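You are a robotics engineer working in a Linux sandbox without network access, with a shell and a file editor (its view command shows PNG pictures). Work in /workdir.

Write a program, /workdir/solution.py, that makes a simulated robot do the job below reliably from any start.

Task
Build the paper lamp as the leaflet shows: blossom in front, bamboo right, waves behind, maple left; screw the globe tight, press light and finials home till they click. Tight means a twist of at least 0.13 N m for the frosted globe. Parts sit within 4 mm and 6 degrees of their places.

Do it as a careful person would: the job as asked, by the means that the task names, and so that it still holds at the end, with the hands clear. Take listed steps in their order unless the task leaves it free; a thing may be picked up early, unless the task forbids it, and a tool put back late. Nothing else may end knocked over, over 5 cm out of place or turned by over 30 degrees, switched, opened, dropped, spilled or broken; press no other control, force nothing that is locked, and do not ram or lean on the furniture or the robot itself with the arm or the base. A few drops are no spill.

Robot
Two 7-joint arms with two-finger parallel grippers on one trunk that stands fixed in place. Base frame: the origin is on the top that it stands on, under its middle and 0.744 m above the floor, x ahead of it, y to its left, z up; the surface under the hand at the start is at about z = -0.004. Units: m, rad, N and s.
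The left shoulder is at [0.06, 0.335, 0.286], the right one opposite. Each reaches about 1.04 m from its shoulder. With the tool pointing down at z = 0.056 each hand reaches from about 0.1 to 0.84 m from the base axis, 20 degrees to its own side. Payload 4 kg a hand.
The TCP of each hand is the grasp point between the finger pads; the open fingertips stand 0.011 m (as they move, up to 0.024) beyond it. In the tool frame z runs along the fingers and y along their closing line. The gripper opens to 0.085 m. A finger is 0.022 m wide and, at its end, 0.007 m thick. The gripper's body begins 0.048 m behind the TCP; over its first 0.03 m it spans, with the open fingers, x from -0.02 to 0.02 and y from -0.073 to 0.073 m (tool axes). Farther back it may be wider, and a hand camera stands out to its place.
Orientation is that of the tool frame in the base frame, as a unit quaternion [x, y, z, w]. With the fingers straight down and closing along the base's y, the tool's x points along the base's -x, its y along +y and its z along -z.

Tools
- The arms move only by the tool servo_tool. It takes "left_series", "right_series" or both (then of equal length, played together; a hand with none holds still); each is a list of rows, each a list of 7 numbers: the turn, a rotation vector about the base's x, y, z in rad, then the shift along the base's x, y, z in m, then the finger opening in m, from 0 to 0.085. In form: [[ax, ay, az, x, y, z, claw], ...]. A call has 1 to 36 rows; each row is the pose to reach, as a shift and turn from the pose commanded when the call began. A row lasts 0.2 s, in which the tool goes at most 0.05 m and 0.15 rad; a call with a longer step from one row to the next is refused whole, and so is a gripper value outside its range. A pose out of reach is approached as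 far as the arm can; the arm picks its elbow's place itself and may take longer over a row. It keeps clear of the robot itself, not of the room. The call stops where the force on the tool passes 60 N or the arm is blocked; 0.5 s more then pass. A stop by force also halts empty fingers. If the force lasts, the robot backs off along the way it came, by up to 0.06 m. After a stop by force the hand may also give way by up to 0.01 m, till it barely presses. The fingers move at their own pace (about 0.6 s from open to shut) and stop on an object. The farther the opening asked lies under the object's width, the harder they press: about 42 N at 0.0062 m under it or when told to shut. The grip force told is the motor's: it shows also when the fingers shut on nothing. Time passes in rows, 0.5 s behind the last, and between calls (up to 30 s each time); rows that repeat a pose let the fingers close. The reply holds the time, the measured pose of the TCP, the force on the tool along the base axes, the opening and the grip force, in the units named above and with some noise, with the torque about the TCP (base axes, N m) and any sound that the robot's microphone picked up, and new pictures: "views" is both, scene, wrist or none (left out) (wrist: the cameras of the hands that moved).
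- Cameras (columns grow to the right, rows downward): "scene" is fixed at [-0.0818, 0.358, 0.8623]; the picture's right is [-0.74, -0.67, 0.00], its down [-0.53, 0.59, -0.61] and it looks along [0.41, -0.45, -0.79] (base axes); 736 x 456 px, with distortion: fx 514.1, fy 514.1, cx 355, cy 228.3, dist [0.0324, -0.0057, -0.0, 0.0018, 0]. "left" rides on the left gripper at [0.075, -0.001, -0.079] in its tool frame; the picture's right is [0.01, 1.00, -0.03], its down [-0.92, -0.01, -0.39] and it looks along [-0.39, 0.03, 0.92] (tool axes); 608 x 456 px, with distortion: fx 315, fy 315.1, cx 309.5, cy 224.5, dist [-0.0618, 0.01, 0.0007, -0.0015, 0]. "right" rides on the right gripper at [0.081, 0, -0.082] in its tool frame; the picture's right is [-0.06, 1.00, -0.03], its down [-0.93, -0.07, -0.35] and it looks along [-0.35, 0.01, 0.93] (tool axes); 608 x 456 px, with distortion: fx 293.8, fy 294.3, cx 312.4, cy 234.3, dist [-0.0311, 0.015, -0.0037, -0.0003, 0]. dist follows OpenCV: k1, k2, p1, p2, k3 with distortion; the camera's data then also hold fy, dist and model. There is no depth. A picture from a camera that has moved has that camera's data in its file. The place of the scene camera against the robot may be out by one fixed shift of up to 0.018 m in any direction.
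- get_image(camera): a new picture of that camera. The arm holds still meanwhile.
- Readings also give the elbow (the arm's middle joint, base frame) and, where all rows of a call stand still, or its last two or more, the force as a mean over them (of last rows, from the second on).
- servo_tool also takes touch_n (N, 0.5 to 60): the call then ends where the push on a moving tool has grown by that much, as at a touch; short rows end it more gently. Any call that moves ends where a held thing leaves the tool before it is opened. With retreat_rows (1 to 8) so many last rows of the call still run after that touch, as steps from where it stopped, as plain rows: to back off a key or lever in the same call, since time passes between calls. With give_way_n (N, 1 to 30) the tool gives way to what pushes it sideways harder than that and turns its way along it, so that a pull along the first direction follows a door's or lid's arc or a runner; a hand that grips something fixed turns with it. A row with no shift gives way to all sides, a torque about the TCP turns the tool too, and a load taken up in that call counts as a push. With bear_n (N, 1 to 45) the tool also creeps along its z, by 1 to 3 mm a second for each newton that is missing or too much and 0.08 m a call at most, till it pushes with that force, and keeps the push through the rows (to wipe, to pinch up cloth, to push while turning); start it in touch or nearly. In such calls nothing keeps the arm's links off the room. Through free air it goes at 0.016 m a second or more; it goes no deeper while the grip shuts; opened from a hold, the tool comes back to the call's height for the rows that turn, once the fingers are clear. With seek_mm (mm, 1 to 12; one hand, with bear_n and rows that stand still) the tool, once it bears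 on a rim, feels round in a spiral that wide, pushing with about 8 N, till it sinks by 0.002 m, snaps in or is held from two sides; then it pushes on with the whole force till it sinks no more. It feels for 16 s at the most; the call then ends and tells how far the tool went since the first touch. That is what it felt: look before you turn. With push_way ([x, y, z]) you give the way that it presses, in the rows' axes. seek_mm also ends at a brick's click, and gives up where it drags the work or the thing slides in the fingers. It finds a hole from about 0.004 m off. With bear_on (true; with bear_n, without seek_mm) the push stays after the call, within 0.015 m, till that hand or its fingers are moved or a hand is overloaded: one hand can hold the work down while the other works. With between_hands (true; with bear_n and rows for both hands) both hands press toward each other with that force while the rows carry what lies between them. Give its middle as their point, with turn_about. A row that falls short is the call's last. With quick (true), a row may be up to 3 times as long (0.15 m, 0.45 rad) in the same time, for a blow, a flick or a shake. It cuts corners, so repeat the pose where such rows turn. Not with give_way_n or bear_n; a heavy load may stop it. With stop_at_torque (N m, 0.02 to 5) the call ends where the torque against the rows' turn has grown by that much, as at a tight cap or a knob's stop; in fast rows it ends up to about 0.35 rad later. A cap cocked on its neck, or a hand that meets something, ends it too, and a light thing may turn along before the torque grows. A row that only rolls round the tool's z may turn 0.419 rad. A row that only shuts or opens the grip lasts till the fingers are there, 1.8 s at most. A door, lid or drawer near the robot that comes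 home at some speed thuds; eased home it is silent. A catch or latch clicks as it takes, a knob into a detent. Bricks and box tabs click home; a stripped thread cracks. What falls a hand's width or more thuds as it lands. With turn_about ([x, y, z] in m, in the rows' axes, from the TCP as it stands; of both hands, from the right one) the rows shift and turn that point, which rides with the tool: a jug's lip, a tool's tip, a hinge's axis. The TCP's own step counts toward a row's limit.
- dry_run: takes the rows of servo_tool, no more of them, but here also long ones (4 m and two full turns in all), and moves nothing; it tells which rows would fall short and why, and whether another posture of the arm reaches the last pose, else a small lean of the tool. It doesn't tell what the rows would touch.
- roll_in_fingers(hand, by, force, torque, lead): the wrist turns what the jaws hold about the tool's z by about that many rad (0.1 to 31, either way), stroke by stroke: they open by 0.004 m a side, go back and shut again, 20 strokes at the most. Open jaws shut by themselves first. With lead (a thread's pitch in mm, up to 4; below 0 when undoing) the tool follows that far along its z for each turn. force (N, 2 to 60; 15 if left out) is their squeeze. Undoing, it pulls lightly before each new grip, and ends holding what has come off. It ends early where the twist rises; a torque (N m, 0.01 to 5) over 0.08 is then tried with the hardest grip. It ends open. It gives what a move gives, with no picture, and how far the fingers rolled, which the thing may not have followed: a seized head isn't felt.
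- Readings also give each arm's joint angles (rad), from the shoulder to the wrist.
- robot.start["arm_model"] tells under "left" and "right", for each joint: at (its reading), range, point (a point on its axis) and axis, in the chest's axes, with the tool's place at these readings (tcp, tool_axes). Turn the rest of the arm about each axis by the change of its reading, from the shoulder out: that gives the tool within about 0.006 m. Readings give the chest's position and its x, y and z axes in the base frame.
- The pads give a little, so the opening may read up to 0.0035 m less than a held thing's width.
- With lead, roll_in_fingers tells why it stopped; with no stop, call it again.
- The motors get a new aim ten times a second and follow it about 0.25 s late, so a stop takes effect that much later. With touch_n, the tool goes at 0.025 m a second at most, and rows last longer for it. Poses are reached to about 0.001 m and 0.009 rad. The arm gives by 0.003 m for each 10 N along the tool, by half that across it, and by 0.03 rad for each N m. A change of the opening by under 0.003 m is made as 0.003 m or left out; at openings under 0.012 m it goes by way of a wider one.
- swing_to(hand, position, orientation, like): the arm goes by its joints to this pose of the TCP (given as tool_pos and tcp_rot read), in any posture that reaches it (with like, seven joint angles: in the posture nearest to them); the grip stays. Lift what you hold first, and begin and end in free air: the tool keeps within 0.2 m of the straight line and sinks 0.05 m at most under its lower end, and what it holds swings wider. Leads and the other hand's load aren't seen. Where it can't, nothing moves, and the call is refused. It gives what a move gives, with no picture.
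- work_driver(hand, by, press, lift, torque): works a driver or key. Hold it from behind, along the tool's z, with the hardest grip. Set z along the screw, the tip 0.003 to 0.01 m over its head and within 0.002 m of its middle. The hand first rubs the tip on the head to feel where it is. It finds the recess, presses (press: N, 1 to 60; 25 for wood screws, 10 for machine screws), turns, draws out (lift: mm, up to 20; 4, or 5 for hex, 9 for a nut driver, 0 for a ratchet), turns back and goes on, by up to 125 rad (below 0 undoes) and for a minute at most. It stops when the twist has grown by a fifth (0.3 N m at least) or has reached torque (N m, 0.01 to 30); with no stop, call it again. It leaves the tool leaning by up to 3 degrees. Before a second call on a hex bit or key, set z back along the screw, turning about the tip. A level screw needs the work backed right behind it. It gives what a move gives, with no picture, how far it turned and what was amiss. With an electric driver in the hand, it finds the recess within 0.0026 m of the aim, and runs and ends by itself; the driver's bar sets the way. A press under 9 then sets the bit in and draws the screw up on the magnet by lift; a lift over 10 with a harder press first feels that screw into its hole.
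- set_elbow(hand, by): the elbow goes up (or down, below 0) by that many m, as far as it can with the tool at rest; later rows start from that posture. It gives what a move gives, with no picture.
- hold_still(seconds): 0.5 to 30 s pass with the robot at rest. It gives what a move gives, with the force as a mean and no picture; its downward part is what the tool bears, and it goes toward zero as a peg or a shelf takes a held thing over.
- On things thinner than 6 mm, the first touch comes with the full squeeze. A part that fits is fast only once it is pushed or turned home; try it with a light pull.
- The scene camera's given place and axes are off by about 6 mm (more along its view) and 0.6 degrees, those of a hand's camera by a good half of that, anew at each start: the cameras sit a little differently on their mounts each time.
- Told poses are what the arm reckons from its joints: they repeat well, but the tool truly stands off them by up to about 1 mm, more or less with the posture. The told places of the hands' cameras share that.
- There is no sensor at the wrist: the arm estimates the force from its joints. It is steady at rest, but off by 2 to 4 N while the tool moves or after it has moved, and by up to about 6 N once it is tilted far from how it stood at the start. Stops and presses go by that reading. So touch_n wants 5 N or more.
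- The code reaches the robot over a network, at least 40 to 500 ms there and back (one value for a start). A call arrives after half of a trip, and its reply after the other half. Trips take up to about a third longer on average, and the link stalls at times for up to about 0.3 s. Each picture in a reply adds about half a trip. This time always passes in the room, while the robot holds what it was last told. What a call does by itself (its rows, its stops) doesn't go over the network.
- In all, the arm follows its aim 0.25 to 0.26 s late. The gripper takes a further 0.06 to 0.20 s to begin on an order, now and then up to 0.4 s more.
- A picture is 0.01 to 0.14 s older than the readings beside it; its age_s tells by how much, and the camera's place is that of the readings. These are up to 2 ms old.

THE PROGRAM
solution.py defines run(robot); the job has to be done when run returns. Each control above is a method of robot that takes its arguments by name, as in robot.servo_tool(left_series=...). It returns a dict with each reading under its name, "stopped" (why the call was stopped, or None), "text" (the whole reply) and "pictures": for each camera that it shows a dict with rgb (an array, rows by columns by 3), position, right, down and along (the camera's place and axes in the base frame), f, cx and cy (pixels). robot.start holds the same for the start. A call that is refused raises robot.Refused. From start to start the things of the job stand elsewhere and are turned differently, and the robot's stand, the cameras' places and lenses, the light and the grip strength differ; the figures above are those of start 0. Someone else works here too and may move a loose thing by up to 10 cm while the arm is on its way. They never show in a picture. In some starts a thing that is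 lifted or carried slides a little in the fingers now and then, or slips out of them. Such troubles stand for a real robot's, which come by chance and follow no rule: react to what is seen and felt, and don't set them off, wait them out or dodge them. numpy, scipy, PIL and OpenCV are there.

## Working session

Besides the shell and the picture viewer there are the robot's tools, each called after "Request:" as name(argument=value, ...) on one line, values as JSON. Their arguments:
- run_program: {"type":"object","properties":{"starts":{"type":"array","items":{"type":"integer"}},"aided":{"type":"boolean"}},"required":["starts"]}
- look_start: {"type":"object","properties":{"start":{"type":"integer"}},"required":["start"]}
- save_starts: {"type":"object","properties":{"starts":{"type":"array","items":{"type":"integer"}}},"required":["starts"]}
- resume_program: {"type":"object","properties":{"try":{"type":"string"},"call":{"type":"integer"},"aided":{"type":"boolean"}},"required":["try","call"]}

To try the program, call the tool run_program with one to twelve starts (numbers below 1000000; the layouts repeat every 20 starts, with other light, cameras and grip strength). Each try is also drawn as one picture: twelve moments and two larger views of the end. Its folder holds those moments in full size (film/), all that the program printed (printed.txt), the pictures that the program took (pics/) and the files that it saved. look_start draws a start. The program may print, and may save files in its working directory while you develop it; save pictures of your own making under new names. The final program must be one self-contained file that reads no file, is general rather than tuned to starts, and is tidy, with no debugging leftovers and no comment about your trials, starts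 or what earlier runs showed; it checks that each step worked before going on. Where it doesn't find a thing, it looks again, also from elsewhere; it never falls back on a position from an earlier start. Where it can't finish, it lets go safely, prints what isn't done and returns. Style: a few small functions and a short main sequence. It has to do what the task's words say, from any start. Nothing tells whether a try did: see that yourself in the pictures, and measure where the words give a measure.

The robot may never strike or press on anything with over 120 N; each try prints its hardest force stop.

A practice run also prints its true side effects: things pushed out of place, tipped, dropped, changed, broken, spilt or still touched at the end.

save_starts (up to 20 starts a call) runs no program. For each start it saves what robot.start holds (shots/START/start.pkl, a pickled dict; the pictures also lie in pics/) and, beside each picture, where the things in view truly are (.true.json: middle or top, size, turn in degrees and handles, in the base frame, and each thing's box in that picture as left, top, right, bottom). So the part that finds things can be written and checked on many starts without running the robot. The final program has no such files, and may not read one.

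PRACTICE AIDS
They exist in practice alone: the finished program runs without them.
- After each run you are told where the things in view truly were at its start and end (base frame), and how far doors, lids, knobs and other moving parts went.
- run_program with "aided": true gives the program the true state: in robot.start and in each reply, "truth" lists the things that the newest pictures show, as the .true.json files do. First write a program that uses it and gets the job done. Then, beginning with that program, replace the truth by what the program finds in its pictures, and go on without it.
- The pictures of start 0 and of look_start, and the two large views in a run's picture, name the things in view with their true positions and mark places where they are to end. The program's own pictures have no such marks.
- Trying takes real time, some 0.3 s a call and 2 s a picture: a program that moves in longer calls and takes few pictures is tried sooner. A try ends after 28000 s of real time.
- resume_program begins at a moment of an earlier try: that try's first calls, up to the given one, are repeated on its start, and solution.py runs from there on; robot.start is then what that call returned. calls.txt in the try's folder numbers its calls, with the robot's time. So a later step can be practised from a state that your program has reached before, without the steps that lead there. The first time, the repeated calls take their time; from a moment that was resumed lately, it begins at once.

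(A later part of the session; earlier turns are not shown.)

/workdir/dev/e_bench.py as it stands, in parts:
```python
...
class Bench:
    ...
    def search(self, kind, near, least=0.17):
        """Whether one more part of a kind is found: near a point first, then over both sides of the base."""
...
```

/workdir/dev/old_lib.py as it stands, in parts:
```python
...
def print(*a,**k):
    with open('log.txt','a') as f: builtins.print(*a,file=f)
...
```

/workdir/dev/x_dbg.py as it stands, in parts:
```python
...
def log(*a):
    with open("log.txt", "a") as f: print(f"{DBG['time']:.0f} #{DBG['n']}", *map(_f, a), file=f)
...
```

Request:
run_program(starts=[409,422,319,407,506,501,511,514,517,518,508,515], aided=true)

```text
start 409: the program ran to its end; ended at 1433 s after 671 calls; force stops 0; side effects: none; picture: runs/028_start409/film.png
truly, at the start (base frame, m): lamp base middle [0.256, -0.104, 0.005], turned -89.0 degrees; grooved post middle [0.447, 0.053, 0.077], turned 78.0 degrees; grooved post middle [0.437, 0.003, 0.077], turned 78.0 degrees; grooved post middle [0.378, 0.068, 0.077], turned 78.0 degrees; grooved post middle [0.368, 0.017, 0.077], turned 78.0 degrees; lacquered slat middle [0.177, -0.39, 0.011], turned 83.0 degrees; blossom panel middle [0.28, -0.406, 0.044], turned -98.0 degrees; lacquered slat middle [0.18, -0.274, 0.011], turned 82.0 degrees; bamboo panel middle [0.297, -0.29, 0.044], turned -98.0 degrees; lacquered slat middle [0.226, -0.402, 0.011], turned 83.0 degrees; wave panel middle [0.358, -0.417, 0.044], turned 82.0 degrees; lacquered slat middle [0.232, -0.281, 0.011], turned 82.0 degrees; maple panel middle [0.375, -0.301, 0.044], turned 82.0 degrees; top frame middle [0.423, 0.148, 0.018],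 turned 74.0 degrees; battery light middle [0.334, 0.171, 0.023], turned -126.0 degrees; frosted globe middle [0.289, 0.151, 0.012], turned 113.0 degrees
truly, at the end (base frame, m): lamp base middle [0.255, -0.103, 0.005], turned -89.0 degrees; grooved post middle [0.208, -0.15, 0.081], turned 1.0 degrees; grooved post middle [0.207, -0.056, 0.081], turned -89.0 degrees; grooved post middle [0.302, -0.15, 0.081], turned 1.0 degrees; grooved post middle [0.301, -0.055, 0.081], turned 91.0 degrees; lacquered slat middle [0.302, -0.102, 0.034], turned 90.0 degrees; blossom panel middle [0.207, -0.103, 0.096], turned -89.0 degrees; lacquered slat middle [0.208, -0.103, 0.034], turned 90.0 degrees; bamboo panel middle [0.255, -0.15, 0.096], turned -179.0 degrees; lacquered slat middle [0.255, -0.056, 0.034], turned -179.0 degrees; wave panel middle [0.302, -0.103, 0.096], turned 91.0 degrees; lacquered slat middle [0.255, -0.15, 0.034], turned -179.0 degrees; maple panel middle [0.255, -0.056, 0.096], turned 0.0 degrees; top frame middle [0.254, -0.103, 0.166], turned 91.0 degrees; battery light middle [0.255, -0.103, 0.027], turned 22.0 degrees; frosted globe middle [0.255, -0.103, 0.068], turned 15.0 degrees

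start 422: the program ran to its end; ended at 1690 s after 798 calls; force stops 0; side effects: none; picture: runs/028_start422/film.png
truly, at the start (base frame, m): lamp base middle [0.259, -0.101, 0.009], turned -83.0 degrees; grooved post middle [0.408, 0.069, 0.083], turned 88.0 degrees; grooved post middle [0.407, 0.017, 0.083], turned 88.0 degrees; grooved post middle [0.337, 0.071, 0.083], turned 88.0 degrees; grooved post middle [0.335, 0.019, 0.083], turned 88.0 degrees; lacquered slat middle [0.277, -0.381, 0.016], turned 96.0 degrees; blossom panel middle [0.379, -0.376, 0.049], turned -82.0 degrees; lacquered slat middle [0.228, -0.268, 0.016], turned 97.0 degrees; bamboo panel middle [0.363, -0.259, 0.049], turned -82.0 degrees; lacquered slat middle [0.313, -0.385, 0.016], turned 98.0 degrees; wave panel middle [0.46, -0.365, 0.049], turned -82.0 degrees; lacquered slat middle [0.269, -0.273, 0.016], turned 116.0 degrees; maple panel middle [0.442, -0.249, 0.049], turned 98.0 degrees; top frame middle [0.374, 0.165, 0.023], turned -90.0 degrees; battery light middle [0.263, 0.062, 0.018], turned 106.0 degrees; frosted globe middle [0.258, 0.171, 0.017], turned -130.0 degrees
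truly, at the end (base frame, m): lamp base middle [0.258, -0.1, 0.009], turned -83.0 degrees; grooved post middle [0.217, -0.153, 0.087], turned 7.0 degrees; grooved post middle [0.205, -0.059, 0.087], turned 7.0 degrees; grooved post middle [0.312, -0.142, 0.087], turned 7.0 degrees; grooved post middle [0.299, -0.047, 0.087], turned 7.0 degrees; blossom panel middle [0.211, -0.106, 0.102], turned 97.0 degrees; lacquered slat middle [0.211, -0.106, 0.039], turned 97.0 degrees; bamboo panel middle [0.264, -0.148, 0.102], turned -173.0 degrees; lacquered slat middle [0.253, -0.053, 0.039], turned 7.0 degrees; wave panel middle [0.306, -0.095, 0.102], turned -83.0 degrees; maple panel middle [0.252, -0.053, 0.102], turned 7.0 degrees; top frame middle [0.258, -0.1, 0.173], turned -83.0 degrees; brass finial middle [0.205, -0.059, 0.17], turned 110.0 degrees; brass finial middle [0.217, -0.153, 0.17], turned 90.0 degrees; brass finial middle [0.312, -0.142, 0.17], turned 47.0 degrees; brass finial middle [0.299, -0.047, 0.17], turned 34.0 degrees

start 319: the program ran to its end; ended at 1797 s after 807 calls; force stops 0; side effects: none; picture: runs/028_start319/film.png
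truly, at the start (base frame, m): lamp base middle [0.29, -0.029, 0.007], turned -80.0 degrees; grooved post middle [0.432, 0.203, 0.08], turned 105.0 degrees; grooved post middle [0.445, 0.153, 0.08], turned 105.0 degrees; grooved post middle [0.337, 0.187, 0.08], turned 106.0 degrees; grooved post middle [0.377, 0.135, 0.08], turned 105.0 degrees; lacquered slat middle [0.308, -0.333, 0.014], turned 97.0 degrees; blossom panel middle [0.425, -0.318, 0.047], turned -83.0 degrees; lacquered slat middle [0.274, -0.21, 0.014], turned 90.0 degrees; bamboo panel middle [0.503, -0.308, 0.047], turned 97.0 degrees; lacquered slat middle [0.34, -0.318, 0.014], turned 107.0 degrees; wave panel middle [0.489, -0.192, 0.047], turned -83.0 degrees; lacquered slat middle [0.344, -0.211, 0.014], turned 97.0 degrees; maple panel middle [0.409, -0.202, 0.047], turned -83.0 degrees; top frame middle [0.373, 0.285, 0.021], turned 105.0 degrees; battery light middle [0.27, 0.23, 0.016], turned 158.0 degrees; frosted globe middle [0.281, 0.154, 0.015], turned 166.0 degrees
truly, at the end (base frame, m): lamp base middle [0.29, -0.027, 0.007], turned -80.0 degrees; grooved post middle [0.251, -0.082, 0.084], turned 10.0 degrees; grooved post middle [0.235, 0.011, 0.084], turned -170.0 degrees; grooved post middle [0.344, -0.065, 0.084], turned 10.0 degrees; grooved post middle [0.328, 0.028, 0.084], turned -80.0 degrees; lacquered slat middle [0.281, 0.019, 0.037], turned -170.0 degrees; blossom panel middle [0.243, -0.035, 0.099], turned -80.0 degrees; lacquered slat middle [0.243, -0.035, 0.037], turned 100.0 degrees; bamboo panel middle [0.298, -0.073, 0.099], turned 10.0 degrees; lacquered slat middle [0.298, -0.073, 0.037], turned 10.0 degrees; wave panel middle [0.336, -0.019,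 0.099], turned -80.0 degrees; lacquered slat middle [0.336, -0.019, 0.037], turned -80.0 degrees; maple panel middle [0.282, 0.02, 0.099], turned 10.0 degrees; top frame middle [0.289, -0.027, 0.17], turned 100.0 degrees; frosted globe middle [0.29, -0.027, 0.071], turned 65.0 degrees; brass finial middle [0.235, 0.011, 0.166], turned -105.0 degrees

start 407: the program ran to its end; ended at 1315 s after 688 calls; force stops 0; side effects: none; picture: runs/028_start407/film.png
truly, at the start (base frame, m): lamp base middle [0.237, -0.143, 0.009], turned -76.0 degrees; grooved post middle [0.374, 0.107, 0.081], turned 108.0 degrees; grooved post middle [0.392, 0.058, 0.081], turned 110.0 degrees; grooved post middle [0.308, 0.083, 0.081], turned 110.0 degrees; grooved post middle [0.326, 0.035, 0.081], turned 110.0 degrees; lacquered slat middle [0.341, -0.39, 0.016], turned 115.0 degrees; blossom panel middle [0.441, -0.359, 0.048], turned -66.0 degrees; lacquered slat middle [0.298, -0.276, 0.016], turned 127.0 degrees; bamboo panel middle [0.393, -0.254, 0.048], turned -66.0 degrees; lacquered slat middle [0.381, -0.386, 0.016], turned -66.0 degrees; wave panel middle [0.513, -0.326, 0.048], turned -66.0 degrees; lacquered slat middle [0.336, -0.262, 0.016], turned 116.0 degrees; maple panel middle [0.466, -0.221, 0.048], turned -66.0 degrees; top frame middle [0.308, 0.182, 0.022], turned 110.0 degrees; battery light middle [0.197, 0.176, 0.018], turned 14.0 degrees; frosted globe middle [0.233, 0.131, 0.025], turned 162.0 degrees
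truly, at the end (base frame, m): lamp base middle [0.237, -0.142, 0.009], turned -76.0 degrees; grooved post middle [0.271, -0.086, 0.085], turned 14.0 degrees; grooved post middle [0.18, -0.108, 0.085], turned -76.0 degrees; grooved post middle [0.293, -0.177, 0.085], turned 14.0 degrees; grooved post middle [0.202, -0.199, 0.085], turned 103.0 degrees; lacquered slat middle [0.191, -0.153, 0.038], turned -76.0 degrees; blossom panel middle [0.191, -0.153, 0.1], turned -76.0 degrees; bamboo panel middle [0.248, -0.188, 0.1], turned -167.0 degrees; lacquered slat middle [0.226, -0.097, 0.038], turned 14.0 degrees; wave panel middle [0.282, -0.132, 0.1], turned -76.0 degrees; maple panel middle [0.226, -0.097, 0.1], turned -167.0 degrees; top frame middle [0.236, -0.143, 0.17], turned 104.0 degrees; battery light middle [0.237, -0.142, 0.031], turned -45.0 degrees; frosted globe middle [0.237, -0.143, 0.072], turned -44.0 degrees; brass finial middle [0.18, -0.108, 0.166], turned 88.0 degrees; brass finial middle [0.293, -0.177, 0.166], turned -97.0 degrees

start 506: the program ran to its end; ended at 1429 s after 727 calls; force stops 0; side effects: none; picture: runs/028_start506/film.png
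truly, at the start (base frame, m): lamp base middle [0.286, 0.011, 0.01], turned -94.0 degrees; grooved post middle [0.493, 0.187, 0.087], turned 87.0 degrees; grooved post middle [0.49, 0.133, 0.087], turned 87.0 degrees; grooved post middle [0.418, 0.19, 0.087], turned 87.0 degrees; grooved post middle [0.416, 0.136, 0.087], turned 87.0 degrees; lacquered slat middle [0.251, -0.298, 0.017], turned 97.0 degrees; blossom panel middle [0.387, -0.277, 0.051], turned -86.0 degrees; lacquered slat middle [0.255, -0.163, 0.017], turned 94.0 degrees; bamboo panel middle [0.379, -0.154, 0.051], turned -86.0 degrees; lacquered slat middle [0.318, -0.282, 0.017], turned -86.0 degrees; wave panel middle [0.47, -0.272, 0.051], turned 94.0 degrees; lacquered slat middle [0.309, -0.159, 0.017], turned 94.0 degrees; maple panel middle [0.463, -0.149, 0.051], turned -86.0 degrees; top frame middle [0.458, 0.28, 0.024], turned -92.0 degrees; battery light middle [0.338, 0.325, 0.019], turned 58.0 degrees; frosted globe middle [0.33, 0.242, 0.018], turned -21.0 degrees
truly, at the end (base frame, m): lamp base middle [0.285, 0.012, 0.01], turned -94.0 degrees; grooved post middle [0.232, -0.034, 0.091], turned 176.0 degrees; grooved post middle [0.24, 0.065, 0.091], turned -94.0 degrees; grooved post middle [0.331, -0.041, 0.091], turned -5.0 degrees; grooved post middle [0.338, 0.058, 0.091], turned 86.0 degrees; blossom panel middle [0.236, 0.015, 0.107], turned -94.0 degrees; lacquered slat middle [0.282, -0.037, 0.041], turned -4.0 degrees; bamboo panel middle [0.282, -0.037, 0.107], turned 176.0 degrees; lacquered slat middle [0.289, 0.062, 0.041], turned -4.0 degrees; wave panel middle [0.335, 0.009, 0.107], turned 86.0 degrees; lacquered slat middle [0.236, 0.016, 0.041], turned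 86.0 degrees; maple panel middle [0.289, 0.061, 0.107], turned -4.0 degrees; top frame middle [0.286, 0.012, 0.181], turned -94.0 degrees; battery light middle [0.285, 0.012, 0.034], turned -73.0 degrees; frosted globe middle [0.285, 0.012, 0.077], turned -117.0 degrees; brass finial middle [0.338, 0.058, 0.177], turned -85.0 degrees

start 501: the program ran to its end; ended at 1576 s after 696 calls; force stops 0; side effects: none; picture: runs/028_start501/film.png
truly, at the start (base frame, m): lamp base middle [0.283, 0.028, 0.007], turned -93.0 degrees; grooved post middle [0.425, 0.226, 0.08], turned 97.0 degrees; grooved post middle [0.432, 0.174, 0.08], turned 97.0 degrees; grooved post middle [0.354, 0.217, 0.08], turned 97.0 degrees; grooved post middle [0.361, 0.165, 0.08], turned 97.0 degrees; lacquered slat middle [0.343, -0.287, 0.014], turned 112.0 degrees; blossom panel middle [0.453, -0.243, 0.047], turned -68.0 degrees; lacquered slat middle [0.299, -0.178, 0.014], turned 112.0 degrees; bamboo panel middle [0.41, -0.134, 0.047], turned -68.0 degrees; lacquered slat middle [0.406, -0.263, 0.014], turned 108.0 degrees; wave panel middle [0.528, -0.213, 0.047], turned -68.0 degrees; lacquered slat middle [0.348, -0.159, 0.014], turned 112.0 degrees; maple panel middle [0.484, -0.104, 0.047], turned -68.0 degrees; top frame middle [0.376, 0.315, 0.021], turned 96.0 degrees; battery light middle [0.269, 0.342, 0.026], turned -47.0 degrees; frosted globe middle [0.273, 0.2, 0.015], turned -69.0 degrees
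truly, at the end (base frame, m): lamp base middle [0.283, 0.029, 0.007], turned -93.0 degrees; grooved post middle [0.233, -0.015, 0.084], turned 176.0 degrees; grooved post middle [0.239, 0.079, 0.084], turned 177.0 degrees; grooved post middle [0.328, -0.021, 0.084], turned 177.0 degrees; grooved post middle [0.334, 0.073, 0.084], turned -3.0 degrees; lacquered slat middle [0.28, -0.018, 0.037], turned 177.0 degrees; blossom panel middle [0.236, 0.032, 0.1], turned -93.0 degrees; lacquered slat middle [0.236, 0.032, 0.037], turned 86.0 degrees; bamboo panel middle [0.281, -0.018, 0.1], turned 177.0 degrees; lacquered slat middle [0.286, 0.076, 0.037], turned 177.0 degrees; wave panel middle [0.331, 0.026, 0.1], turned -94.0 degrees; lacquered slat middle [0.331, 0.026, 0.037], turned -94.0 degrees; maple panel middle [0.286, 0.076, 0.1], turned -4.0 degrees; top frame middle [0.283, 0.029, 0.17], turned 86.0 degrees; battery light middle [0.283, 0.029, 0.03], turned 113.0 degrees; frosted globe middle [0.283, 0.029, 0.071], turned 134.0 degrees

start 511: the program ran to its end; ended at 1406 s after 697 calls; force stops 0; side effects: none; picture: runs/028_start511/film.png
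truly, at the start (base frame, m): lamp base middle [0.258, -0.203, 0.011], turned -98.0 degrees; grooved post middle [0.444, 0.007, 0.084], turned 93.0 degrees; grooved post middle [0.447, -0.045, 0.084], turned 93.0 degrees; grooved post middle [0.349, -0.014, 0.084], turned 103.0 degrees; grooved post middle [0.376, -0.049, 0.084], turned 93.0 degrees; lacquered slat middle [0.24, -0.53, 0.018], turned 93.0 degrees; blossom panel middle [0.373, -0.522, 0.05], turned -89.0 degrees; lacquered slat middle [0.236, -0.423, 0.018], turned 88.0 degrees; bamboo panel middle [0.369, -0.404, 0.05], turned 91.0 degrees; lacquered slat middle [0.285, -0.536, 0.018], turned 78.0 degrees; wave panel middle [0.454, -0.52, 0.05], turned -89.0 degrees; lacquered slat middle [0.304, -0.406, 0.018], turned 91.0 degrees; maple panel middle [0.451, -0.402, 0.05], turned -89.0 degrees; top frame middle [0.402, 0.1, 0.024], turned 93.0 degrees; battery light middle [0.301, 0.112, 0.03], turned -88.0 degrees; frosted globe middle [0.298, 0.026, 0.018], turned -73.0 degrees
truly, at the end (base frame, m): lamp base middle [0.257, -0.2, 0.011], turned -98.0 degrees; grooved post middle [0.203, -0.24, 0.088], turned 172.0 degrees; grooved post middle [0.217, -0.147, 0.088], turned -8.0 degrees; grooved post middle [0.31, -0.16, 0.088], turned 81.0 degrees; grooved post middle [0.297, -0.254, 0.088], turned -8.0 degrees; lacquered slat middle [0.25, -0.247, 0.04], turned 172.0 degrees; blossom panel middle [0.209, -0.194, 0.103], turned -99.0 degrees; lacquered slat middle [0.263, -0.153, 0.04], turned -8.0 degrees; bamboo panel middle [0.25, -0.247, 0.103], turned -8.0 degrees; wave panel middle [0.304, -0.207, 0.103], turned -98.0 degrees; lacquered slat middle [0.21, -0.194, 0.04], turned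 82.0 degrees; maple panel middle [0.264, -0.154, 0.103], turned 172.0 degrees; top frame middle [0.256, -0.2, 0.174], turned 81.0 degrees; battery light middle [0.257, -0.201, 0.034], turned -154.0 degrees; frosted globe middle [0.257, -0.201, 0.075], turned 88.0 degrees; brass finial middle [0.296, -0.254, 0.171], turned -52.0 degrees

start 514: the program ran to its end; ended at 1452 s after 697 calls; force stops 0; side effects: none; picture: runs/028_start514/film.png
truly, at the start (base frame, m): lamp base middle [0.316, 0.035, 0.007], turned -169.0 degrees; grooved post middle [0.418, 0.263, 0.083], turned 103.0 degrees; grooved post middle [0.431, 0.21, 0.083], turned 103.0 degrees; grooved post middle [0.346, 0.246, 0.083], turned 103.0 degrees; grooved post middle [0.333, 0.196, 0.083], turned 107.0 degrees; lacquered slat middle [0.295, -0.264, 0.014], turned 102.0 degrees; blossom panel middle [0.429, -0.24, 0.048], turned -80.0 degrees; lacquered slat middle [0.299, -0.125, 0.014], turned 105.0 degrees; bamboo panel middle [0.408, -0.12, 0.048], turned -80.0 degrees; lacquered slat middle [0.361, -0.252, 0.014], turned 100.0 degrees; wave panel middle [0.489, -0.106, 0.048], turned 100.0 degrees; lacquered slat middle [0.34, -0.132, 0.014], turned 100.0 degrees; maple panel middle [0.51, -0.226, 0.048], turned 100.0 degrees; top frame middle [0.357, 0.344, 0.021], turned 102.0 degrees; frosted globe middle [0.26, 0.267, 0.015], turned 87.0 degrees; brass finial middle [0.279, 0.219, 0.009], turned -16.0 degrees
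truly, at the end (base frame, m): lamp base middle [0.316, 0.035, 0.007], turned -169.0 degrees; grooved post middle [0.277, -0.022, 0.087], turned -169.0 degrees; grooved post middle [0.259, 0.075, 0.087], turned 11.0 degrees; grooved post middle [0.373, -0.004, 0.087], turned -169.0 degrees; grooved post middle [0.355, 0.093, 0.087], turned -79.0 degrees; lacquered slat middle [0.325, -0.013, 0.038], turned 11.0 degrees; blossom panel middle [0.268, 0.026, 0.103], turned -79.0 degrees; lacquered slat middle [0.268, 0.026, 0.038], turned 101.0 degrees; bamboo panel middle [0.325, -0.013, 0.103], turned -169.0 degrees; lacquered slat middle [0.307, 0.084, 0.038], turned 11.0 degrees; wave panel middle [0.364, 0.044, 0.103], turned 101.0 degrees; maple panel middle [0.307, 0.084, 0.103], turned 11.0 degrees; top frame middle [0.316, 0.036, 0.177], turned 100.0 degrees; brass finial middle [0.373, -0.004, 0.173], turned -106.0 degrees; brass finial middle [0.279, 0.088, 0.173], turned -160.0 degrees; brass finial middle [0.355, 0.093, 0.173], turned 176.0 degrees
Stopped: a part did not click home. Not done: finial (3)

start 517: the program ran to its end; ended at 1576 s after 739 calls; force stops 0; side effects: none; picture: runs/028_start517/film.png
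truly, at the start (base frame, m): lamp base middle [0.296, -0.082, 0.011], turned 16.0 degrees; grooved post middle [0.459, 0.14, 0.085], turned -76.0 degrees; grooved post middle [0.471, 0.088, 0.085], turned 103.0 degrees; grooved post middle [0.389, 0.124, 0.085], turned 103.0 degrees; grooved post middle [0.401, 0.072, 0.085], turned 103.0 degrees; lacquered slat middle [0.405, -0.414, 0.017], turned -64.0 degrees; blossom panel middle [0.513, -0.361, 0.051], turned -64.0 degrees; lacquered slat middle [0.353, -0.306, 0.017], turned 116.0 degrees; bamboo panel middle [0.461, -0.254, 0.051], turned -64.0 degrees; lacquered slat middle [0.453, -0.391, 0.017], turned -64.0 degrees; wave panel middle [0.586, -0.326, 0.051], turned 116.0 degrees; lacquered slat middle [0.415, -0.286, 0.017], turned 116.0 degrees; maple panel middle [0.535, -0.218, 0.051], turned -64.0 degrees; top frame middle [0.401, 0.219, 0.024], turned -167.0 degrees; battery light middle [0.237, 0.174, 0.019], turned -87.0 degrees; frosted globe middle [0.295, 0.118, 0.018], turned -87.0 degrees
truly, at the end (base frame, m): lamp base middle [0.295, -0.083, 0.011], turned 16.0 degrees; grooved post middle [0.263, -0.143, 0.089], turned 16.0 degrees; grooved post middle [0.235, -0.05, 0.089], turned -73.0 degrees; grooved post middle [0.355, -0.116, 0.089], turned -163.0 degrees; grooved post middle [0.328, -0.023, 0.089], turned -74.0 degrees; lacquered slat middle [0.309, -0.129, 0.04], turned -164.0 degrees; blossom panel middle [0.249, -0.096, 0.104], turned -73.0 degrees; lacquered slat middle [0.249, -0.096, 0.04], turned 107.0 degrees; bamboo panel middle [0.309, -0.129, 0.104], turned -164.0 degrees; lacquered slat middle [0.281, -0.037, 0.04], turned 17.0 degrees; wave panel middle [0.342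, -0.07, 0.104], turned -74.0 degrees; maple panel middle [0.281, -0.037, 0.104], turned -164.0 degrees; top frame middle [0.296, -0.083, 0.176], turned -74.0 degrees; battery light middle [0.295, -0.083, 0.033], turned 79.0 degrees; frosted globe middle [0.295, -0.083, 0.075], turned 75.0 degrees; brass finial middle [0.328, -0.023, 0.173], turned -103.0 degrees

start 518: the program ran to its end; ended at 1469 s after 645 calls; force stops 0; side effects: none; picture: runs/028_start518/film.png
truly, at the start (base frame, m): lamp base middle [0.333, -0.076, 0.014], turned -79.0 degrees; grooved post middle [0.472, 0.127, 0.091], turned 100.0 degrees; grooved post middle [0.481, 0.072, 0.091], turned 100.0 degrees; grooved post middle [0.397, 0.113, 0.091], turned 100.0 degrees; grooved post middle [0.407, 0.059, 0.091], turned 100.0 degrees; lacquered slat middle [0.345, -0.404, 0.021], turned 104.0 degrees; blossom panel middle [0.482, -0.372, 0.056], turned 100.0 degrees; lacquered slat middle [0.338, -0.27, 0.021], turned 100.0 degrees; bamboo panel middle [0.461, -0.249, 0.056], turned 100.0 degrees; lacquered slat middle [0.395, -0.371, 0.021], turned 98.0 degrees; wave panel middle [0.568, -0.358, 0.056], turned -80.0 degrees; lacquered slat middle [0.408, -0.256, 0.021], turned 107.0 degrees; maple panel middle [0.547, -0.234, 0.056], turned -80.0 degrees; top frame middle [0.413, 0.211, 0.028], turned 107.0 degrees; battery light middle [0.232, 0.215, 0.023], turned -95.0 degrees; frosted globe middle [0.307, 0.161, 0.021], turned 174.0 degrees
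truly, at the end (base frame, m): lamp base middle [0.333, -0.077, 0.014], turned -79.0 degrees; grooved post middle [0.293, -0.136, 0.095], turned -169.0 degrees; grooved post middle [0.274, -0.037, 0.095], turned -169.0 degrees; lacquered slat middle [0.343, -0.126, 0.045], turned 11.0 degrees; blossom panel middle [0.283, -0.087, 0.112], turned 100.0 degrees; lacquered slat middle [0.283, -0.086, 0.045], turned 101.0 degrees; bamboo panel middle [0.342, -0.126, 0.112], turned 11.0 degrees; wave panel middle [0.382, -0.067, 0.112], turned -79.0 degrees; lacquered slat middle [0.323, -0.027, 0.045], turned -169.0 degrees; maple panel middle [0.323, -0.027, 0.112], turned 11.0 degrees; top frame middle [0.332, -0.076, 0.187], turned 101.0 degrees; battery light middle [0.333, -0.077, 0.038], turned -67.0 degrees; frosted globe middle [0.333, -0.077, 0.082], turned 143.0 degrees; brass finial middle [0.392, -0.117, 0.184], turned 33.0 degrees; brass finial middle [0.274, -0.037, 0.184], turned 172.0 degrees; brass finial middle [0.293, -0.136, 0.184], turned -112.0 degrees

start 508: the program ran to its end; ended at 1684 s after 797 calls; force stops 0; side effects: none; picture: runs/028_start508/film.png
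truly, at the start (base frame, m): lamp base middle [0.326, -0.196, 0.006], turned -163.0 degrees; grooved post middle [0.491, -0.008, 0.078], turned 95.0 degrees; grooved post middle [0.496, -0.059, 0.078], turned 95.0 degrees; grooved post middle [0.421, -0.015, 0.078], turned 95.0 degrees; grooved post middle [0.426, -0.066, 0.078], turned 95.0 degrees; lacquered slat middle [0.238, -0.536, 0.013], turned 94.0 degrees; blossom panel middle [0.355, -0.527, 0.045], turned -86.0 degrees; lacquered slat middle [0.229, -0.42, 0.013], turned -86.0 degrees; bamboo panel middle [0.346, -0.411, 0.045], turned -86.0 degrees; lacquered slat middle [0.272, -0.524, 0.013], turned 90.0 degrees; wave panel middle [0.434, -0.521, 0.045], turned -86.0 degrees; lacquered slat middle [0.281, -0.416, 0.013], turned -86.0 degrees; maple panel middle [0.424, -0.405, 0.045], turned 94.0 degrees; top frame middle [0.446, 0.082, 0.019], turned 95.0 degrees; battery light middle [0.33, 0.113, 0.025], turned 157.0 degrees; frosted globe middle [0.379, -0.057, 0.014], turned 113.0 degrees
truly, at the end (base frame, m): lamp base middle [0.326, -0.196, 0.006], turned -163.0 degrees; grooved post middle [0.267, -0.165, 0.082], turned 107.0 degrees; grooved post middle [0.295, -0.255, 0.082], turned 107.0 degrees; grooved post middle [0.357, -0.137, 0.082], turned -73.0 degrees; grooved post middle [0.385, -0.227, 0.082], turned -73.0 degrees; lacquered slat middle [0.281, -0.21, 0.035], turned 107.0 degrees; blossom panel middle [0.281, -0.21, 0.098], turned -73.0 degrees; lacquered slat middle [0.37, -0.182, 0.035], turned -73.0 degrees; bamboo panel middle [0.339, -0.241, 0.098], turned 17.0 degrees; wave panel middle [0.37, -0.182, 0.098], turned -73.0 degrees; lacquered slat middle [0.312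, -0.151, 0.035], turned 17.0 degrees; maple panel middle [0.312, -0.151, 0.098], turned 17.0 degrees; top frame middle [0.326, -0.196, 0.167], turned -72.0 degrees; frosted globe middle [0.326, -0.196, 0.069], turned -159.0 degrees; brass finial middle [0.267, -0.165, 0.164], turned 19.0 degrees; brass finial middle [0.295, -0.255, 0.164], turned 7.0 degrees

start 515: the program ran to its end; ended at 1246 s after 643 calls; force stops 0; side effects: none; picture: runs/028_start515/film.png
truly, at the start (base frame, m): lamp base middle [0.379, -0.113, 0.006], turned 77.0 degrees; grooved post middle [0.468, 0.108, 0.081], turned -83.0 degrees; grooved post middle [0.476, 0.055, 0.081], turned 98.0 degrees; grooved post middle [0.397, 0.097, 0.081], turned 98.0 degrees; grooved post middle [0.404, 0.045, 0.081], turned 98.0 degrees; lacquered slat middle [0.303, -0.436, 0.013], turned 97.0 degrees; blossom panel middle [0.422, -0.422, 0.046], turned -83.0 degrees; lacquered slat middle [0.304, -0.32, 0.013], turned 103.0 degrees; bamboo panel middle [0.505, -0.412, 0.046], turned -83.0 degrees; lacquered slat middle [0.342, -0.428, 0.013], turned 95.0 degrees; wave panel middle [0.409, -0.303, 0.046], turned -83.0 degrees; lacquered slat middle [0.342, -0.311, 0.013], turned 97.0 degrees; maple panel middle [0.49, -0.294, 0.046], turned -83.0 degrees; top frame middle [0.418, 0.198, 0.02], turned 98.0 degrees; battery light middle [0.308, 0.199, 0.015], turned -98.0 degrees; frosted globe middle [0.275, 0.099, 0.014], turned 129.0 degrees
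truly, at the end (base frame, m): lamp base middle [0.379, -0.113, 0.006], turned 77.0 degrees; grooved post middle [0.321, -0.15, 0.085], turned 168.0 degrees; grooved post middle [0.342, -0.055, 0.085], turned 77.0 degrees; grooved post middle [0.436, -0.077, 0.085], turned 167.0 degrees; grooved post middle [0.415, -0.171, 0.085], turned 167.0 degrees; lacquered slat middle [0.332, -0.102, 0.036], turned 77.0 degrees; blossom panel middle [0.332, -0.102, 0.1], turned -102.0 degrees; lacquered slat middle [0.426, -0.123, 0.036], turned 78.0 degrees; bamboo panel middle [0.369, -0.16, 0.1], turned 167.0 degrees; lacquered slat middle [0.369, -0.16, 0.036], turned -13.0 degrees; wave panel middle [0.426, -0.124, 0.1], turned -103.0 degrees; maple panel middle [0.39, -0.066, 0.1], turned 167.0 degrees; top frame middle [0.379, -0.114, 0.172], turned -103.0 degrees; frosted globe middle [0.379, -0.113, 0.071], turned 115.0 degrees; brass finial middle [0.342, -0.055, 0.169], turned 116.0 degrees; brass finial middle [0.321, -0.15, 0.169], turned 40.0 degrees
```

```bash
cd /workdir/dev; ./ov 028 600; ./lg 028/514 | sed -n "/STEP ('finial', 3)/,\$p" | grep -v TOUCH | cut -c1-150
```

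```text
319:  #23 REFUSED; #42 !globe was not where it had been; #122 ~panel caught on a post; #131 ~panel caught on a post; #180 !finial lies differently; #183 REFUSED; #189 !finial lies differently;
407:  #22 REFUSED; #86 !slat slipped out of fingers; #112 !panel slipped out of fingers;
409:  #86 REFUSED; #103 ~slat caught on a post;
422:  #72 !slat was not where it had been; #163 !finial was not where it had been;
501: 
506:  #38 REFUSED;
508:  #41 !no hand can get at globe; #93 !slat slipped out of fingers; #145 ~panel caught on a post; #154 ~panel caught on a post; #163 ~panel caught on a post;
511:  #111 ~panel caught on a post; #127 ~panel caught on a post;
514:  #85 ~slat caught on a post;
515: 
517:  #34 REFUSED; #98 !slat slipped out of fingers;#163 rival 0.116 0.116;#167 rival 0.090 0.090;#168 rival 0.093 0.093;#170 rival 0.117 0.117;
518:  #40 REFUSED;#151 rival 0.104 0.104;#153 rival 0.089 0.089;
1318 #160 STEP ('finial', 3)
1318 #160 PLAN finial [.176 .358 .010] 19.642 left [.5 .0 -.9] 2.520 -> [.148 .146 -.000]
1328 #160 swing [1.1 -.5 1.2 1.5 .5 1.8 1.8] [-.4 .2 .0 1.9 .1 1.6 .1]
1337 #162 refit finial .325 [-.6 .8 -.3] .324 [-.7 .6 -.7] True -
1341 #163 refit finial .324 [-.598 .257 -.463] .302 [-.7 .1 -.7] True -
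1349 #163   grip .019 [.323 -.206 -.195] [-1.4 -.1 1.7]
1356 #164   load finial [3.2 .0 5.6] -
1365 #164 PLAN finial [.148 .146 -.002] 4.814 right [.0 .0 -1.0] 2.520 -> [.259 .076 .166]
1373 #164 swing [.9 -.3 1.3 1.5 .3 1.7 2.1] [1.4 .3 .0 1.5 -.0 1.3 1.3]
1381 #166 refit finial .544 [1.0 -.5 1.3] .562 [.8 -.5 2.2] True err[-223.8 149.4 -174.0]
1383 #167 refit finial .454 [1.1 -.5 1.4] .458 [.7 -.6 2.8] True err[-223.8 149.4 -173.9]
1391 #167   grip .019 [.036 -.264 -.308] [1.1 .1 1.9]
1399 #168   base .198 [.094 .304 -.024] err[.1 1.2 1.3] 10.229
1401 #169   base .188 [.056 -.081 -.038] err[.1 1.1 1.3] 10.326
1401 #169   load finial [-1.0 .0 -2.0] -
1405 #169   sink 0 [.000 .000] [1.2 .7 -3.5]
1406 #169   lower [1.1 1.6 7.1]
1408 #169   press 25 [260.8 76.7 199.8] [1.8 -.5 25.8] False
1420 #169   press 36 [257.8 72.0 195.0] [-.2 -3.2 34.8] False
1428 #169   press 45 [257.9 72.8 195.1] [1.0 -1.9 39.6] False
1437 #169   press 45 [258.2 73.4 194.9] [-.6 -.3 39.4] False
1441 #169 swing [1.4 .3 .4 1.2 -.1 1.6 -.6] [-.8 .0 .0 1.5 -.0 1.7 2.5]
```

```bash
cd /workdir/dev; cat > t_stat.py <<'E'
import re,glob,sys,numpy as np,collections
S=collections.defaultdict(list)
for f in sorted(glob.glob('/workdir/runs/'+sys.argv[1]+'_*/log.txt')):
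    step=None; sinks=[]; touch=False
    for l in open(f):
        m=re.search(r"STEP \('(\w+)'",l)
        if m: step=m[1]; sinks=[]
        v=re.findall(r'\[(.*?)\]',l)
        if ' sink ' in l: sinks.append((float(v[1].split()[2]),touch))
        touch='force on the tool changed' in l
        if (' lower ' in l or 'twist' in l) and sinks:
            S[step,'rim']+=[z for z,t in sinks[:-1]]; S[step,'in touch' if sinks[-1][1] else 'in free'].append(sinks[-1][0]); S[step,'pecks'].append(len(sinks)); sinks=[]
        if ' lower ' in l: S[step,'lower'].append(float(v[0].split()[2]))
        if ' load ' in l: S[step,'load'].append(np.linalg.norm([float(x) for x in v[0].split()]))
        if 'BUILT' in l: S[step,'inspect'].append(10*float(v[0].split()[0]))
for k in sorted(S): print(k,len(S[k]),np.round(np.percentile(S[k],[0,2,10,50,90,98,100]),1))
E
python3 t_stat.py '02[358]'; ./lg 028/508 | sed -n '/STEP ..globe/,/STEP ..post/p' | grep -vE "TOUCH|swing|sink|base" | cut -c1-150 | head -24
```

```text
('finial', 'in free') 131 [-7.8 -7.6 -7.4 -7.  -6.6 -6.2 -2.2]
('finial', 'in touch') 1 [-3.5 -3.5 -3.5 -3.5 -3.5 -3.5 -3.5]
('finial', 'inspect') 130 [1.7 2.1 2.7 3.5 4.7 5.2 5.6]
('finial', 'load') 145 [0.  0.  0.5 1.  2.1 5.6 6.8]
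('finial', 'lower') 132 [-2.  -1.6 -0.5  0.8  2.1  2.7  7.1]
('finial', 'pecks') 132 [1. 1. 1. 1. 1. 3. 9.]
('finial', 'rim') 25 [-3.4 -3.3 -3.  -2.2  3.8  3.9  3.9]
('frame', 'in free') 36 [-8.  -7.9 -7.2 -6.9 -6.4 -5.4 -4.3]
('frame', 'inspect') 34 [2.1 2.1 2.2 2.8 3.8 4.1 4.4]
('frame', 'load') 36 [0.  0.  0.5 1.5 2.5 3.8 5.6]
('frame', 'lower') 36 [-0.8 -0.4  0.9  2.2  4.5  7.8  9.6]
('frame', 'pecks') 36 [1. 1. 1. 1. 1. 2. 2.]
('frame', 'rim') 2 [0.8 0.8 0.8 0.8 0.9 0.9 0.9]
('globe', 'in free') 17 [-6.9 -6.9 -6.7 -5.6 -5.  -4.4 -4.1]
('globe', 'in touch') 19 [-6.5 -6.4 -5.9 -4.7 -3.  -2.5 -2.3]
('globe', 'inspect') 36 [3.9 4.6 5.3 5.9 6.4 6.5 6.6]
('globe', 'load') 90 [0.  0.  0.5 1.3 2.5 5.  6. ]
('globe', 'pecks') 36 [ 1.   1.   1.   1.   4.  15.6 17. ]
('globe', 'rim') 45 [-3.3 -3.2 -1.7  1.3  4.9  5.1  5.1]
('light', 'in free') 35 [-7.3 -7.3 -7.1 -6.3 -5.8 -5.3 -4.8]
('light', 'in touch') 3 [-6.7 -6.7 -6.6 -6.  -5.2 -5.  -5. ]
('light', 'inspect') 36 [6.3 6.5 6.6 6.8 7.  7.  7. ]
('light', 'load') 74 [0.  0.2 0.5 1.4 2.5 3.6 4.5]
('light', 'lower') 38 [-1.   0.   1.4  4.7  9.1 12.3 12.4]
('light', 'pecks') 38 [1.  1.  1.  1.  1.  2.8 5. ]
('light', 'rim') 6 [-2.5 -2.5 -2.5 -2.3 -1.6 -1.4 -1.3]
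('panel', 'inspect') 136 [3.3 3.5 3.9 4.6 5.3 5.6 6.6]
('panel', 'load') 145 [ 0.   0.   0.   0.7  1.6  6.5 13.5]
('panel', 'lower') 136 [-1.1 -0.7 -0.4  0.1  0.8  3.   4.6]
('post', 'in free') 144 [-7.8 -7.7 -7.4 -6.9 -6.3 -5.9 -5.5]
('post', 'inspect') 144 [2.6 2.8 3.2 3.8 4.7 5.9 6.2]
('post', 'load') 154 [ 0.   0.5  0.7  1.5  3.   6.4 12.5]
('post', 'lower') 144 [-3.5 -1.5 -1.   0.6  1.3  2.2  3.5]
('post', 'pecks') 144 [1. 1. 1. 1. 2. 4. 5.]
('post', 'rim') 31 [-2.3 -1.7 -1.2 -0.3  0.8  1.1  1.2]
('slat', 'inspect') 142 [1.1 1.4 2.  3.6 4.2 4.6 4.9]
('slat', 'load') 196 [0.  0.  0.5 1.4 2.8 4.2 6.7]
179 #21 STEP ('globe', 0)
179 #21 PLAN globe [.378 -.058 .015] 69.920 right [.0 1.0 -.0] 6 -> [.488 -.168 .015]
206 #23 refit globe .648 [-2.3 -3.4 -.1] .656 [-2.2 -3.3 -.3] False err[-1.2 -3.1 1.5] tilt92
212 #24 refit globe .512 [-2.2 -3.2 .1] .518 [-2.2 -3.2 .1] False err[-1.1 -2.9 1.7] tilt92
219 #24   grip .049 [.061 .296 .487] [-.7 -2.6 .8]
241 #25   load globe [-.5 .0 2.0] err[-2.6 -2.6 2.0] tilt91
251 #25 PLAN globe [.465 -.167 .008] 42.089 right [1.0 .0 -.0] .000 -> [.486 -.159 .015]
258 #27 refit globe .695 [-1.0 5.8 .1] .697 [-1.0 5.8 .1] False err[-2.4 -1.7 .3] tilt92
261 #28 refit globe .661 [-.8 5.7 -.0] .660 [-.8 5.7 -.0] False err[-2.1 -1.8 .2] tilt92
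267 #28   grip .032 [.2 -.6 1.0] [.0 -2.0 .3]
274 #29   load globe [.5 .0 1.0] err[-1.9 -1.4 .1] tilt92
283 #29 PLAN globe [.465 -.168 .009] 42.084 right [1.0 .0 -.0] .000 -> [.486 -.159 .015]
288 #31 refit globe .740 [-.633 -.445 .096] .739 [-.618 -.444 .158] False err[-1.7 -1.8 .6] tilt92
291 #32 refit globe .652 [-.156 -.291 -.207] .655 [-.248 -.342 -.373] False err[-1.2 -1.6 .3] tilt92
298 #32   grip .032 [.317 -.101 .294] [.3 -1.7 -.5]
304 #33   load globe [.5 .0 1.5] err[-1.7 -1.4 1.0] tilt92
314 #33 PLAN globe [.465 -.167 .009] 42.088 right [1.0 .0 -.0] .000 -> [.486 -.159 .015]
319 #35 refit globe .744 [-1.0 .3 .1] .744 [-1.0 .3 .2] False err[-2.2 -1.0 .8] tilt92
322 #36 refit globe .616 [-.401 .441 -.251] .624 [-.490 .373 -.485] False err[-1.7 -.9 .5] tilt92
329 #36   grip .032 [.9 .2 .4] [1.6 -1.7 1.3]
335 #37   load globe [.5 .0 1.5] err[-1.9 -1.5 .8] tilt92
345 #37 PLAN globe [.465 -.167 .009] 42.096 right [1.0 .0 -.0] .000 -> [.486 -.159 .015]
350 #39 refit globe .748 [-.264 .073 .023] .752 [-.310 .053 .014] False err[-1.6 -1.4 .9] tilt92
353 #40 refit globe .627 [.287 .139 -.253] .634 [.200 .081 -.473] False err[-1.1 -1.3 .6] tilt92
```

```bash
cd /workdir/dev; ./lg 028/508 | sed -n '/STEP ..globe/,/STEP ..post/p' | grep -E "PLAN" | cut -c1-150 | tail -3; python3 - <<'E'
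import re,glob,collections,numpy as np
C=collections.Counter()
for f in sorted(glob.glob('/workdir/runs/02[12358]_*/log.txt')):
    seq=[]; load=''
    for l in open(f):
        if ' load ' in l: load=l.split('load')[1].strip()
        if 'board' in l and 'force' in l: seq.append((load,re.findall(r'\[(.*?)\]',l)[-1]))
        if 'board None' in l:
            C[len(seq)]+=1
            if seq: print(f[14:26],seq,'OK',load)
            seq=[]
print(C)
E
```

```text
438 #49 PLAN globe [.468 -.218 .008] 43.079 right [1.0 .0 -.0] .000 -> [.490 -.209 .015]
470 #53 PLAN globe [.468 -.218 .008] 18.471 left [-.9 .0 -.5] .000 -> [.230 -.116 -.001]
520 #57 PLAN globe [.230 -.116 .014] 1.619 right [.0 .0 -1.0] .000 -> [.326 -.195 .049]
021_start206 [('panel [0.5 0.0 3.5] err[-0.4 0.3 3.4]', '0.329 0.109 0.050'), ('panel [0.000 0.000 0.000] err[-0.7 0.2 0.1]', '0.696 0.385 0.108')] OK panel [-0.499 0.000 0.501] err[0.340 0.150 0.202]
021_start217 [('panel [-0.5 0.0 1.0] err[0.1 0.1 1.3]', '0.8 1.7 0.2')] OK panel [-0.5 0.0 1.0] err[0.3 -0.8 1.6]
022_start307 [('panel [-1.0 0.0 1.0] err[0.6 -1.1 1.6] tilt1', '1.1 -1.6 -1.7')] OK panel [-1.0 0.0 1.0] err[-0.4 -1.6 1.9]
022_start307 [('panel [-1.0 0.0 1.0] err[-0.2 -1.4 1.2]', '0.576 -0.260 -0.321'), ('panel [-1.0 0.0 1.0] err[-0.0 -1.3 0.6]', '1.0 0.4 -0.3')] OK panel [-2.0 0.0 1.0] err[-0.2 -1.9 1.1] tilt1
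022_start309 [('panel [0.0 0.0 1.5] err[-0.6 -0.5 1.4]', '0.4 1.0 0.0')] OK panel [0.0 0.0 1.5] err[-0.3 -0.4 1.8]
023_start307 [('panel [0.500 0.000 0.500] err[-0.3 -0.9 1.5]', '0.523 0.309 -0.138')] OK panel [0.501 0.000 0.499] err[0.4 -0.5 1.1]
023_start311 [('slat [-0.5 0.0 -1.0] err[-0.4 -1.2 1.1]', '-0.3 -2.0 -1.2')] OK slat [-0.5 0.0 -1.0] err[-0.1 -1.9 0.8]
023_start315 [('panel [0.0 0.0 1.0] err[0.2 0.0 1.2]', '-0.5 1.7 0.2')] OK panel [0.0 0.0 1.0] err[-0.6 0.6 1.1]
025_start404 [('slat [-1.5 0.0 -0.5] err[-3.5 -0.5 3.3] tilt1', '1.1 0.9 2.0')] OK slat [-1.5 0.0 -1.5] err[-2.4 -1.0 4.1]
028_start319 [('panel [0.0 0.0 1.0] err[-0.2 -0.3 1.7]', '0.553 0.148 -0.069')] OK panel [0.0 0.0 1.0] err[-0.2 -0.2 0.9]
028_start319 [('panel [-0.500 0.000 -0.500] err[0.060 -0.021 0.553]', '1.9 1.1 4.7')] OK panel [-0.500 0.000 -0.500] err[-0.650 -0.094 0.451]
028_start409 [('slat [-1.0 0.0 1.0] err[-1.0 0.8 2.1] tilt1', '-0.4 0.7 0.5')] OK slat [-1.0 0.0 1.0] err[-0.5 1.3 1.4] tilt1
028_start508 [('panel [-0.0 0.0 1.0] err[-1.9 -0.6 1.5]', '2.5 0.8 -1.3')] OK panel [0.0 0.0 1.0] err[-1.6 -0.7 1.1]
028_start508 [('panel [-0.0 0.0 1.5] err[-1.0 -0.9 1.9]', '0.0 -0.5 0.9')] OK panel [0.0 0.0 1.5] err[-1.4 -1.0 1.7]
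028_start508 [('panel [1.0 0.0 8.0] err[-1.1 -0.7 13.3] tilt1', '2.1 0.9 2.6')] OK panel [0.003 0.000 0.500] err[-1.9 -1.2 4.7] tilt1
028_start511 [('panel [-1.0 0.0 0.5] err[-0.7 -0.6 1.3]', '0.9 0.6 -0.3')] OK panel [-1.0 0.0 0.5] err[-1.2 0.1 0.8]
028_start511 [('panel [-0.500 0.000 -0.001] err[-0.585 -0.082 0.398]', '-1.5 0.3 -2.3')] OK panel [-0.500 0.000 0.500] err[-0.457 0.093 0.594]
028_start514 [('slat [-1.3 0.0 -1.9] err[0.5 -2.0 0.6]', '0.6 0.7 1.3')] OK slat [-1.4 0.0 4.7] err[-0.1 -0.8 2.6]
Counter({0: 407, 1: 16, 2: 2})
```

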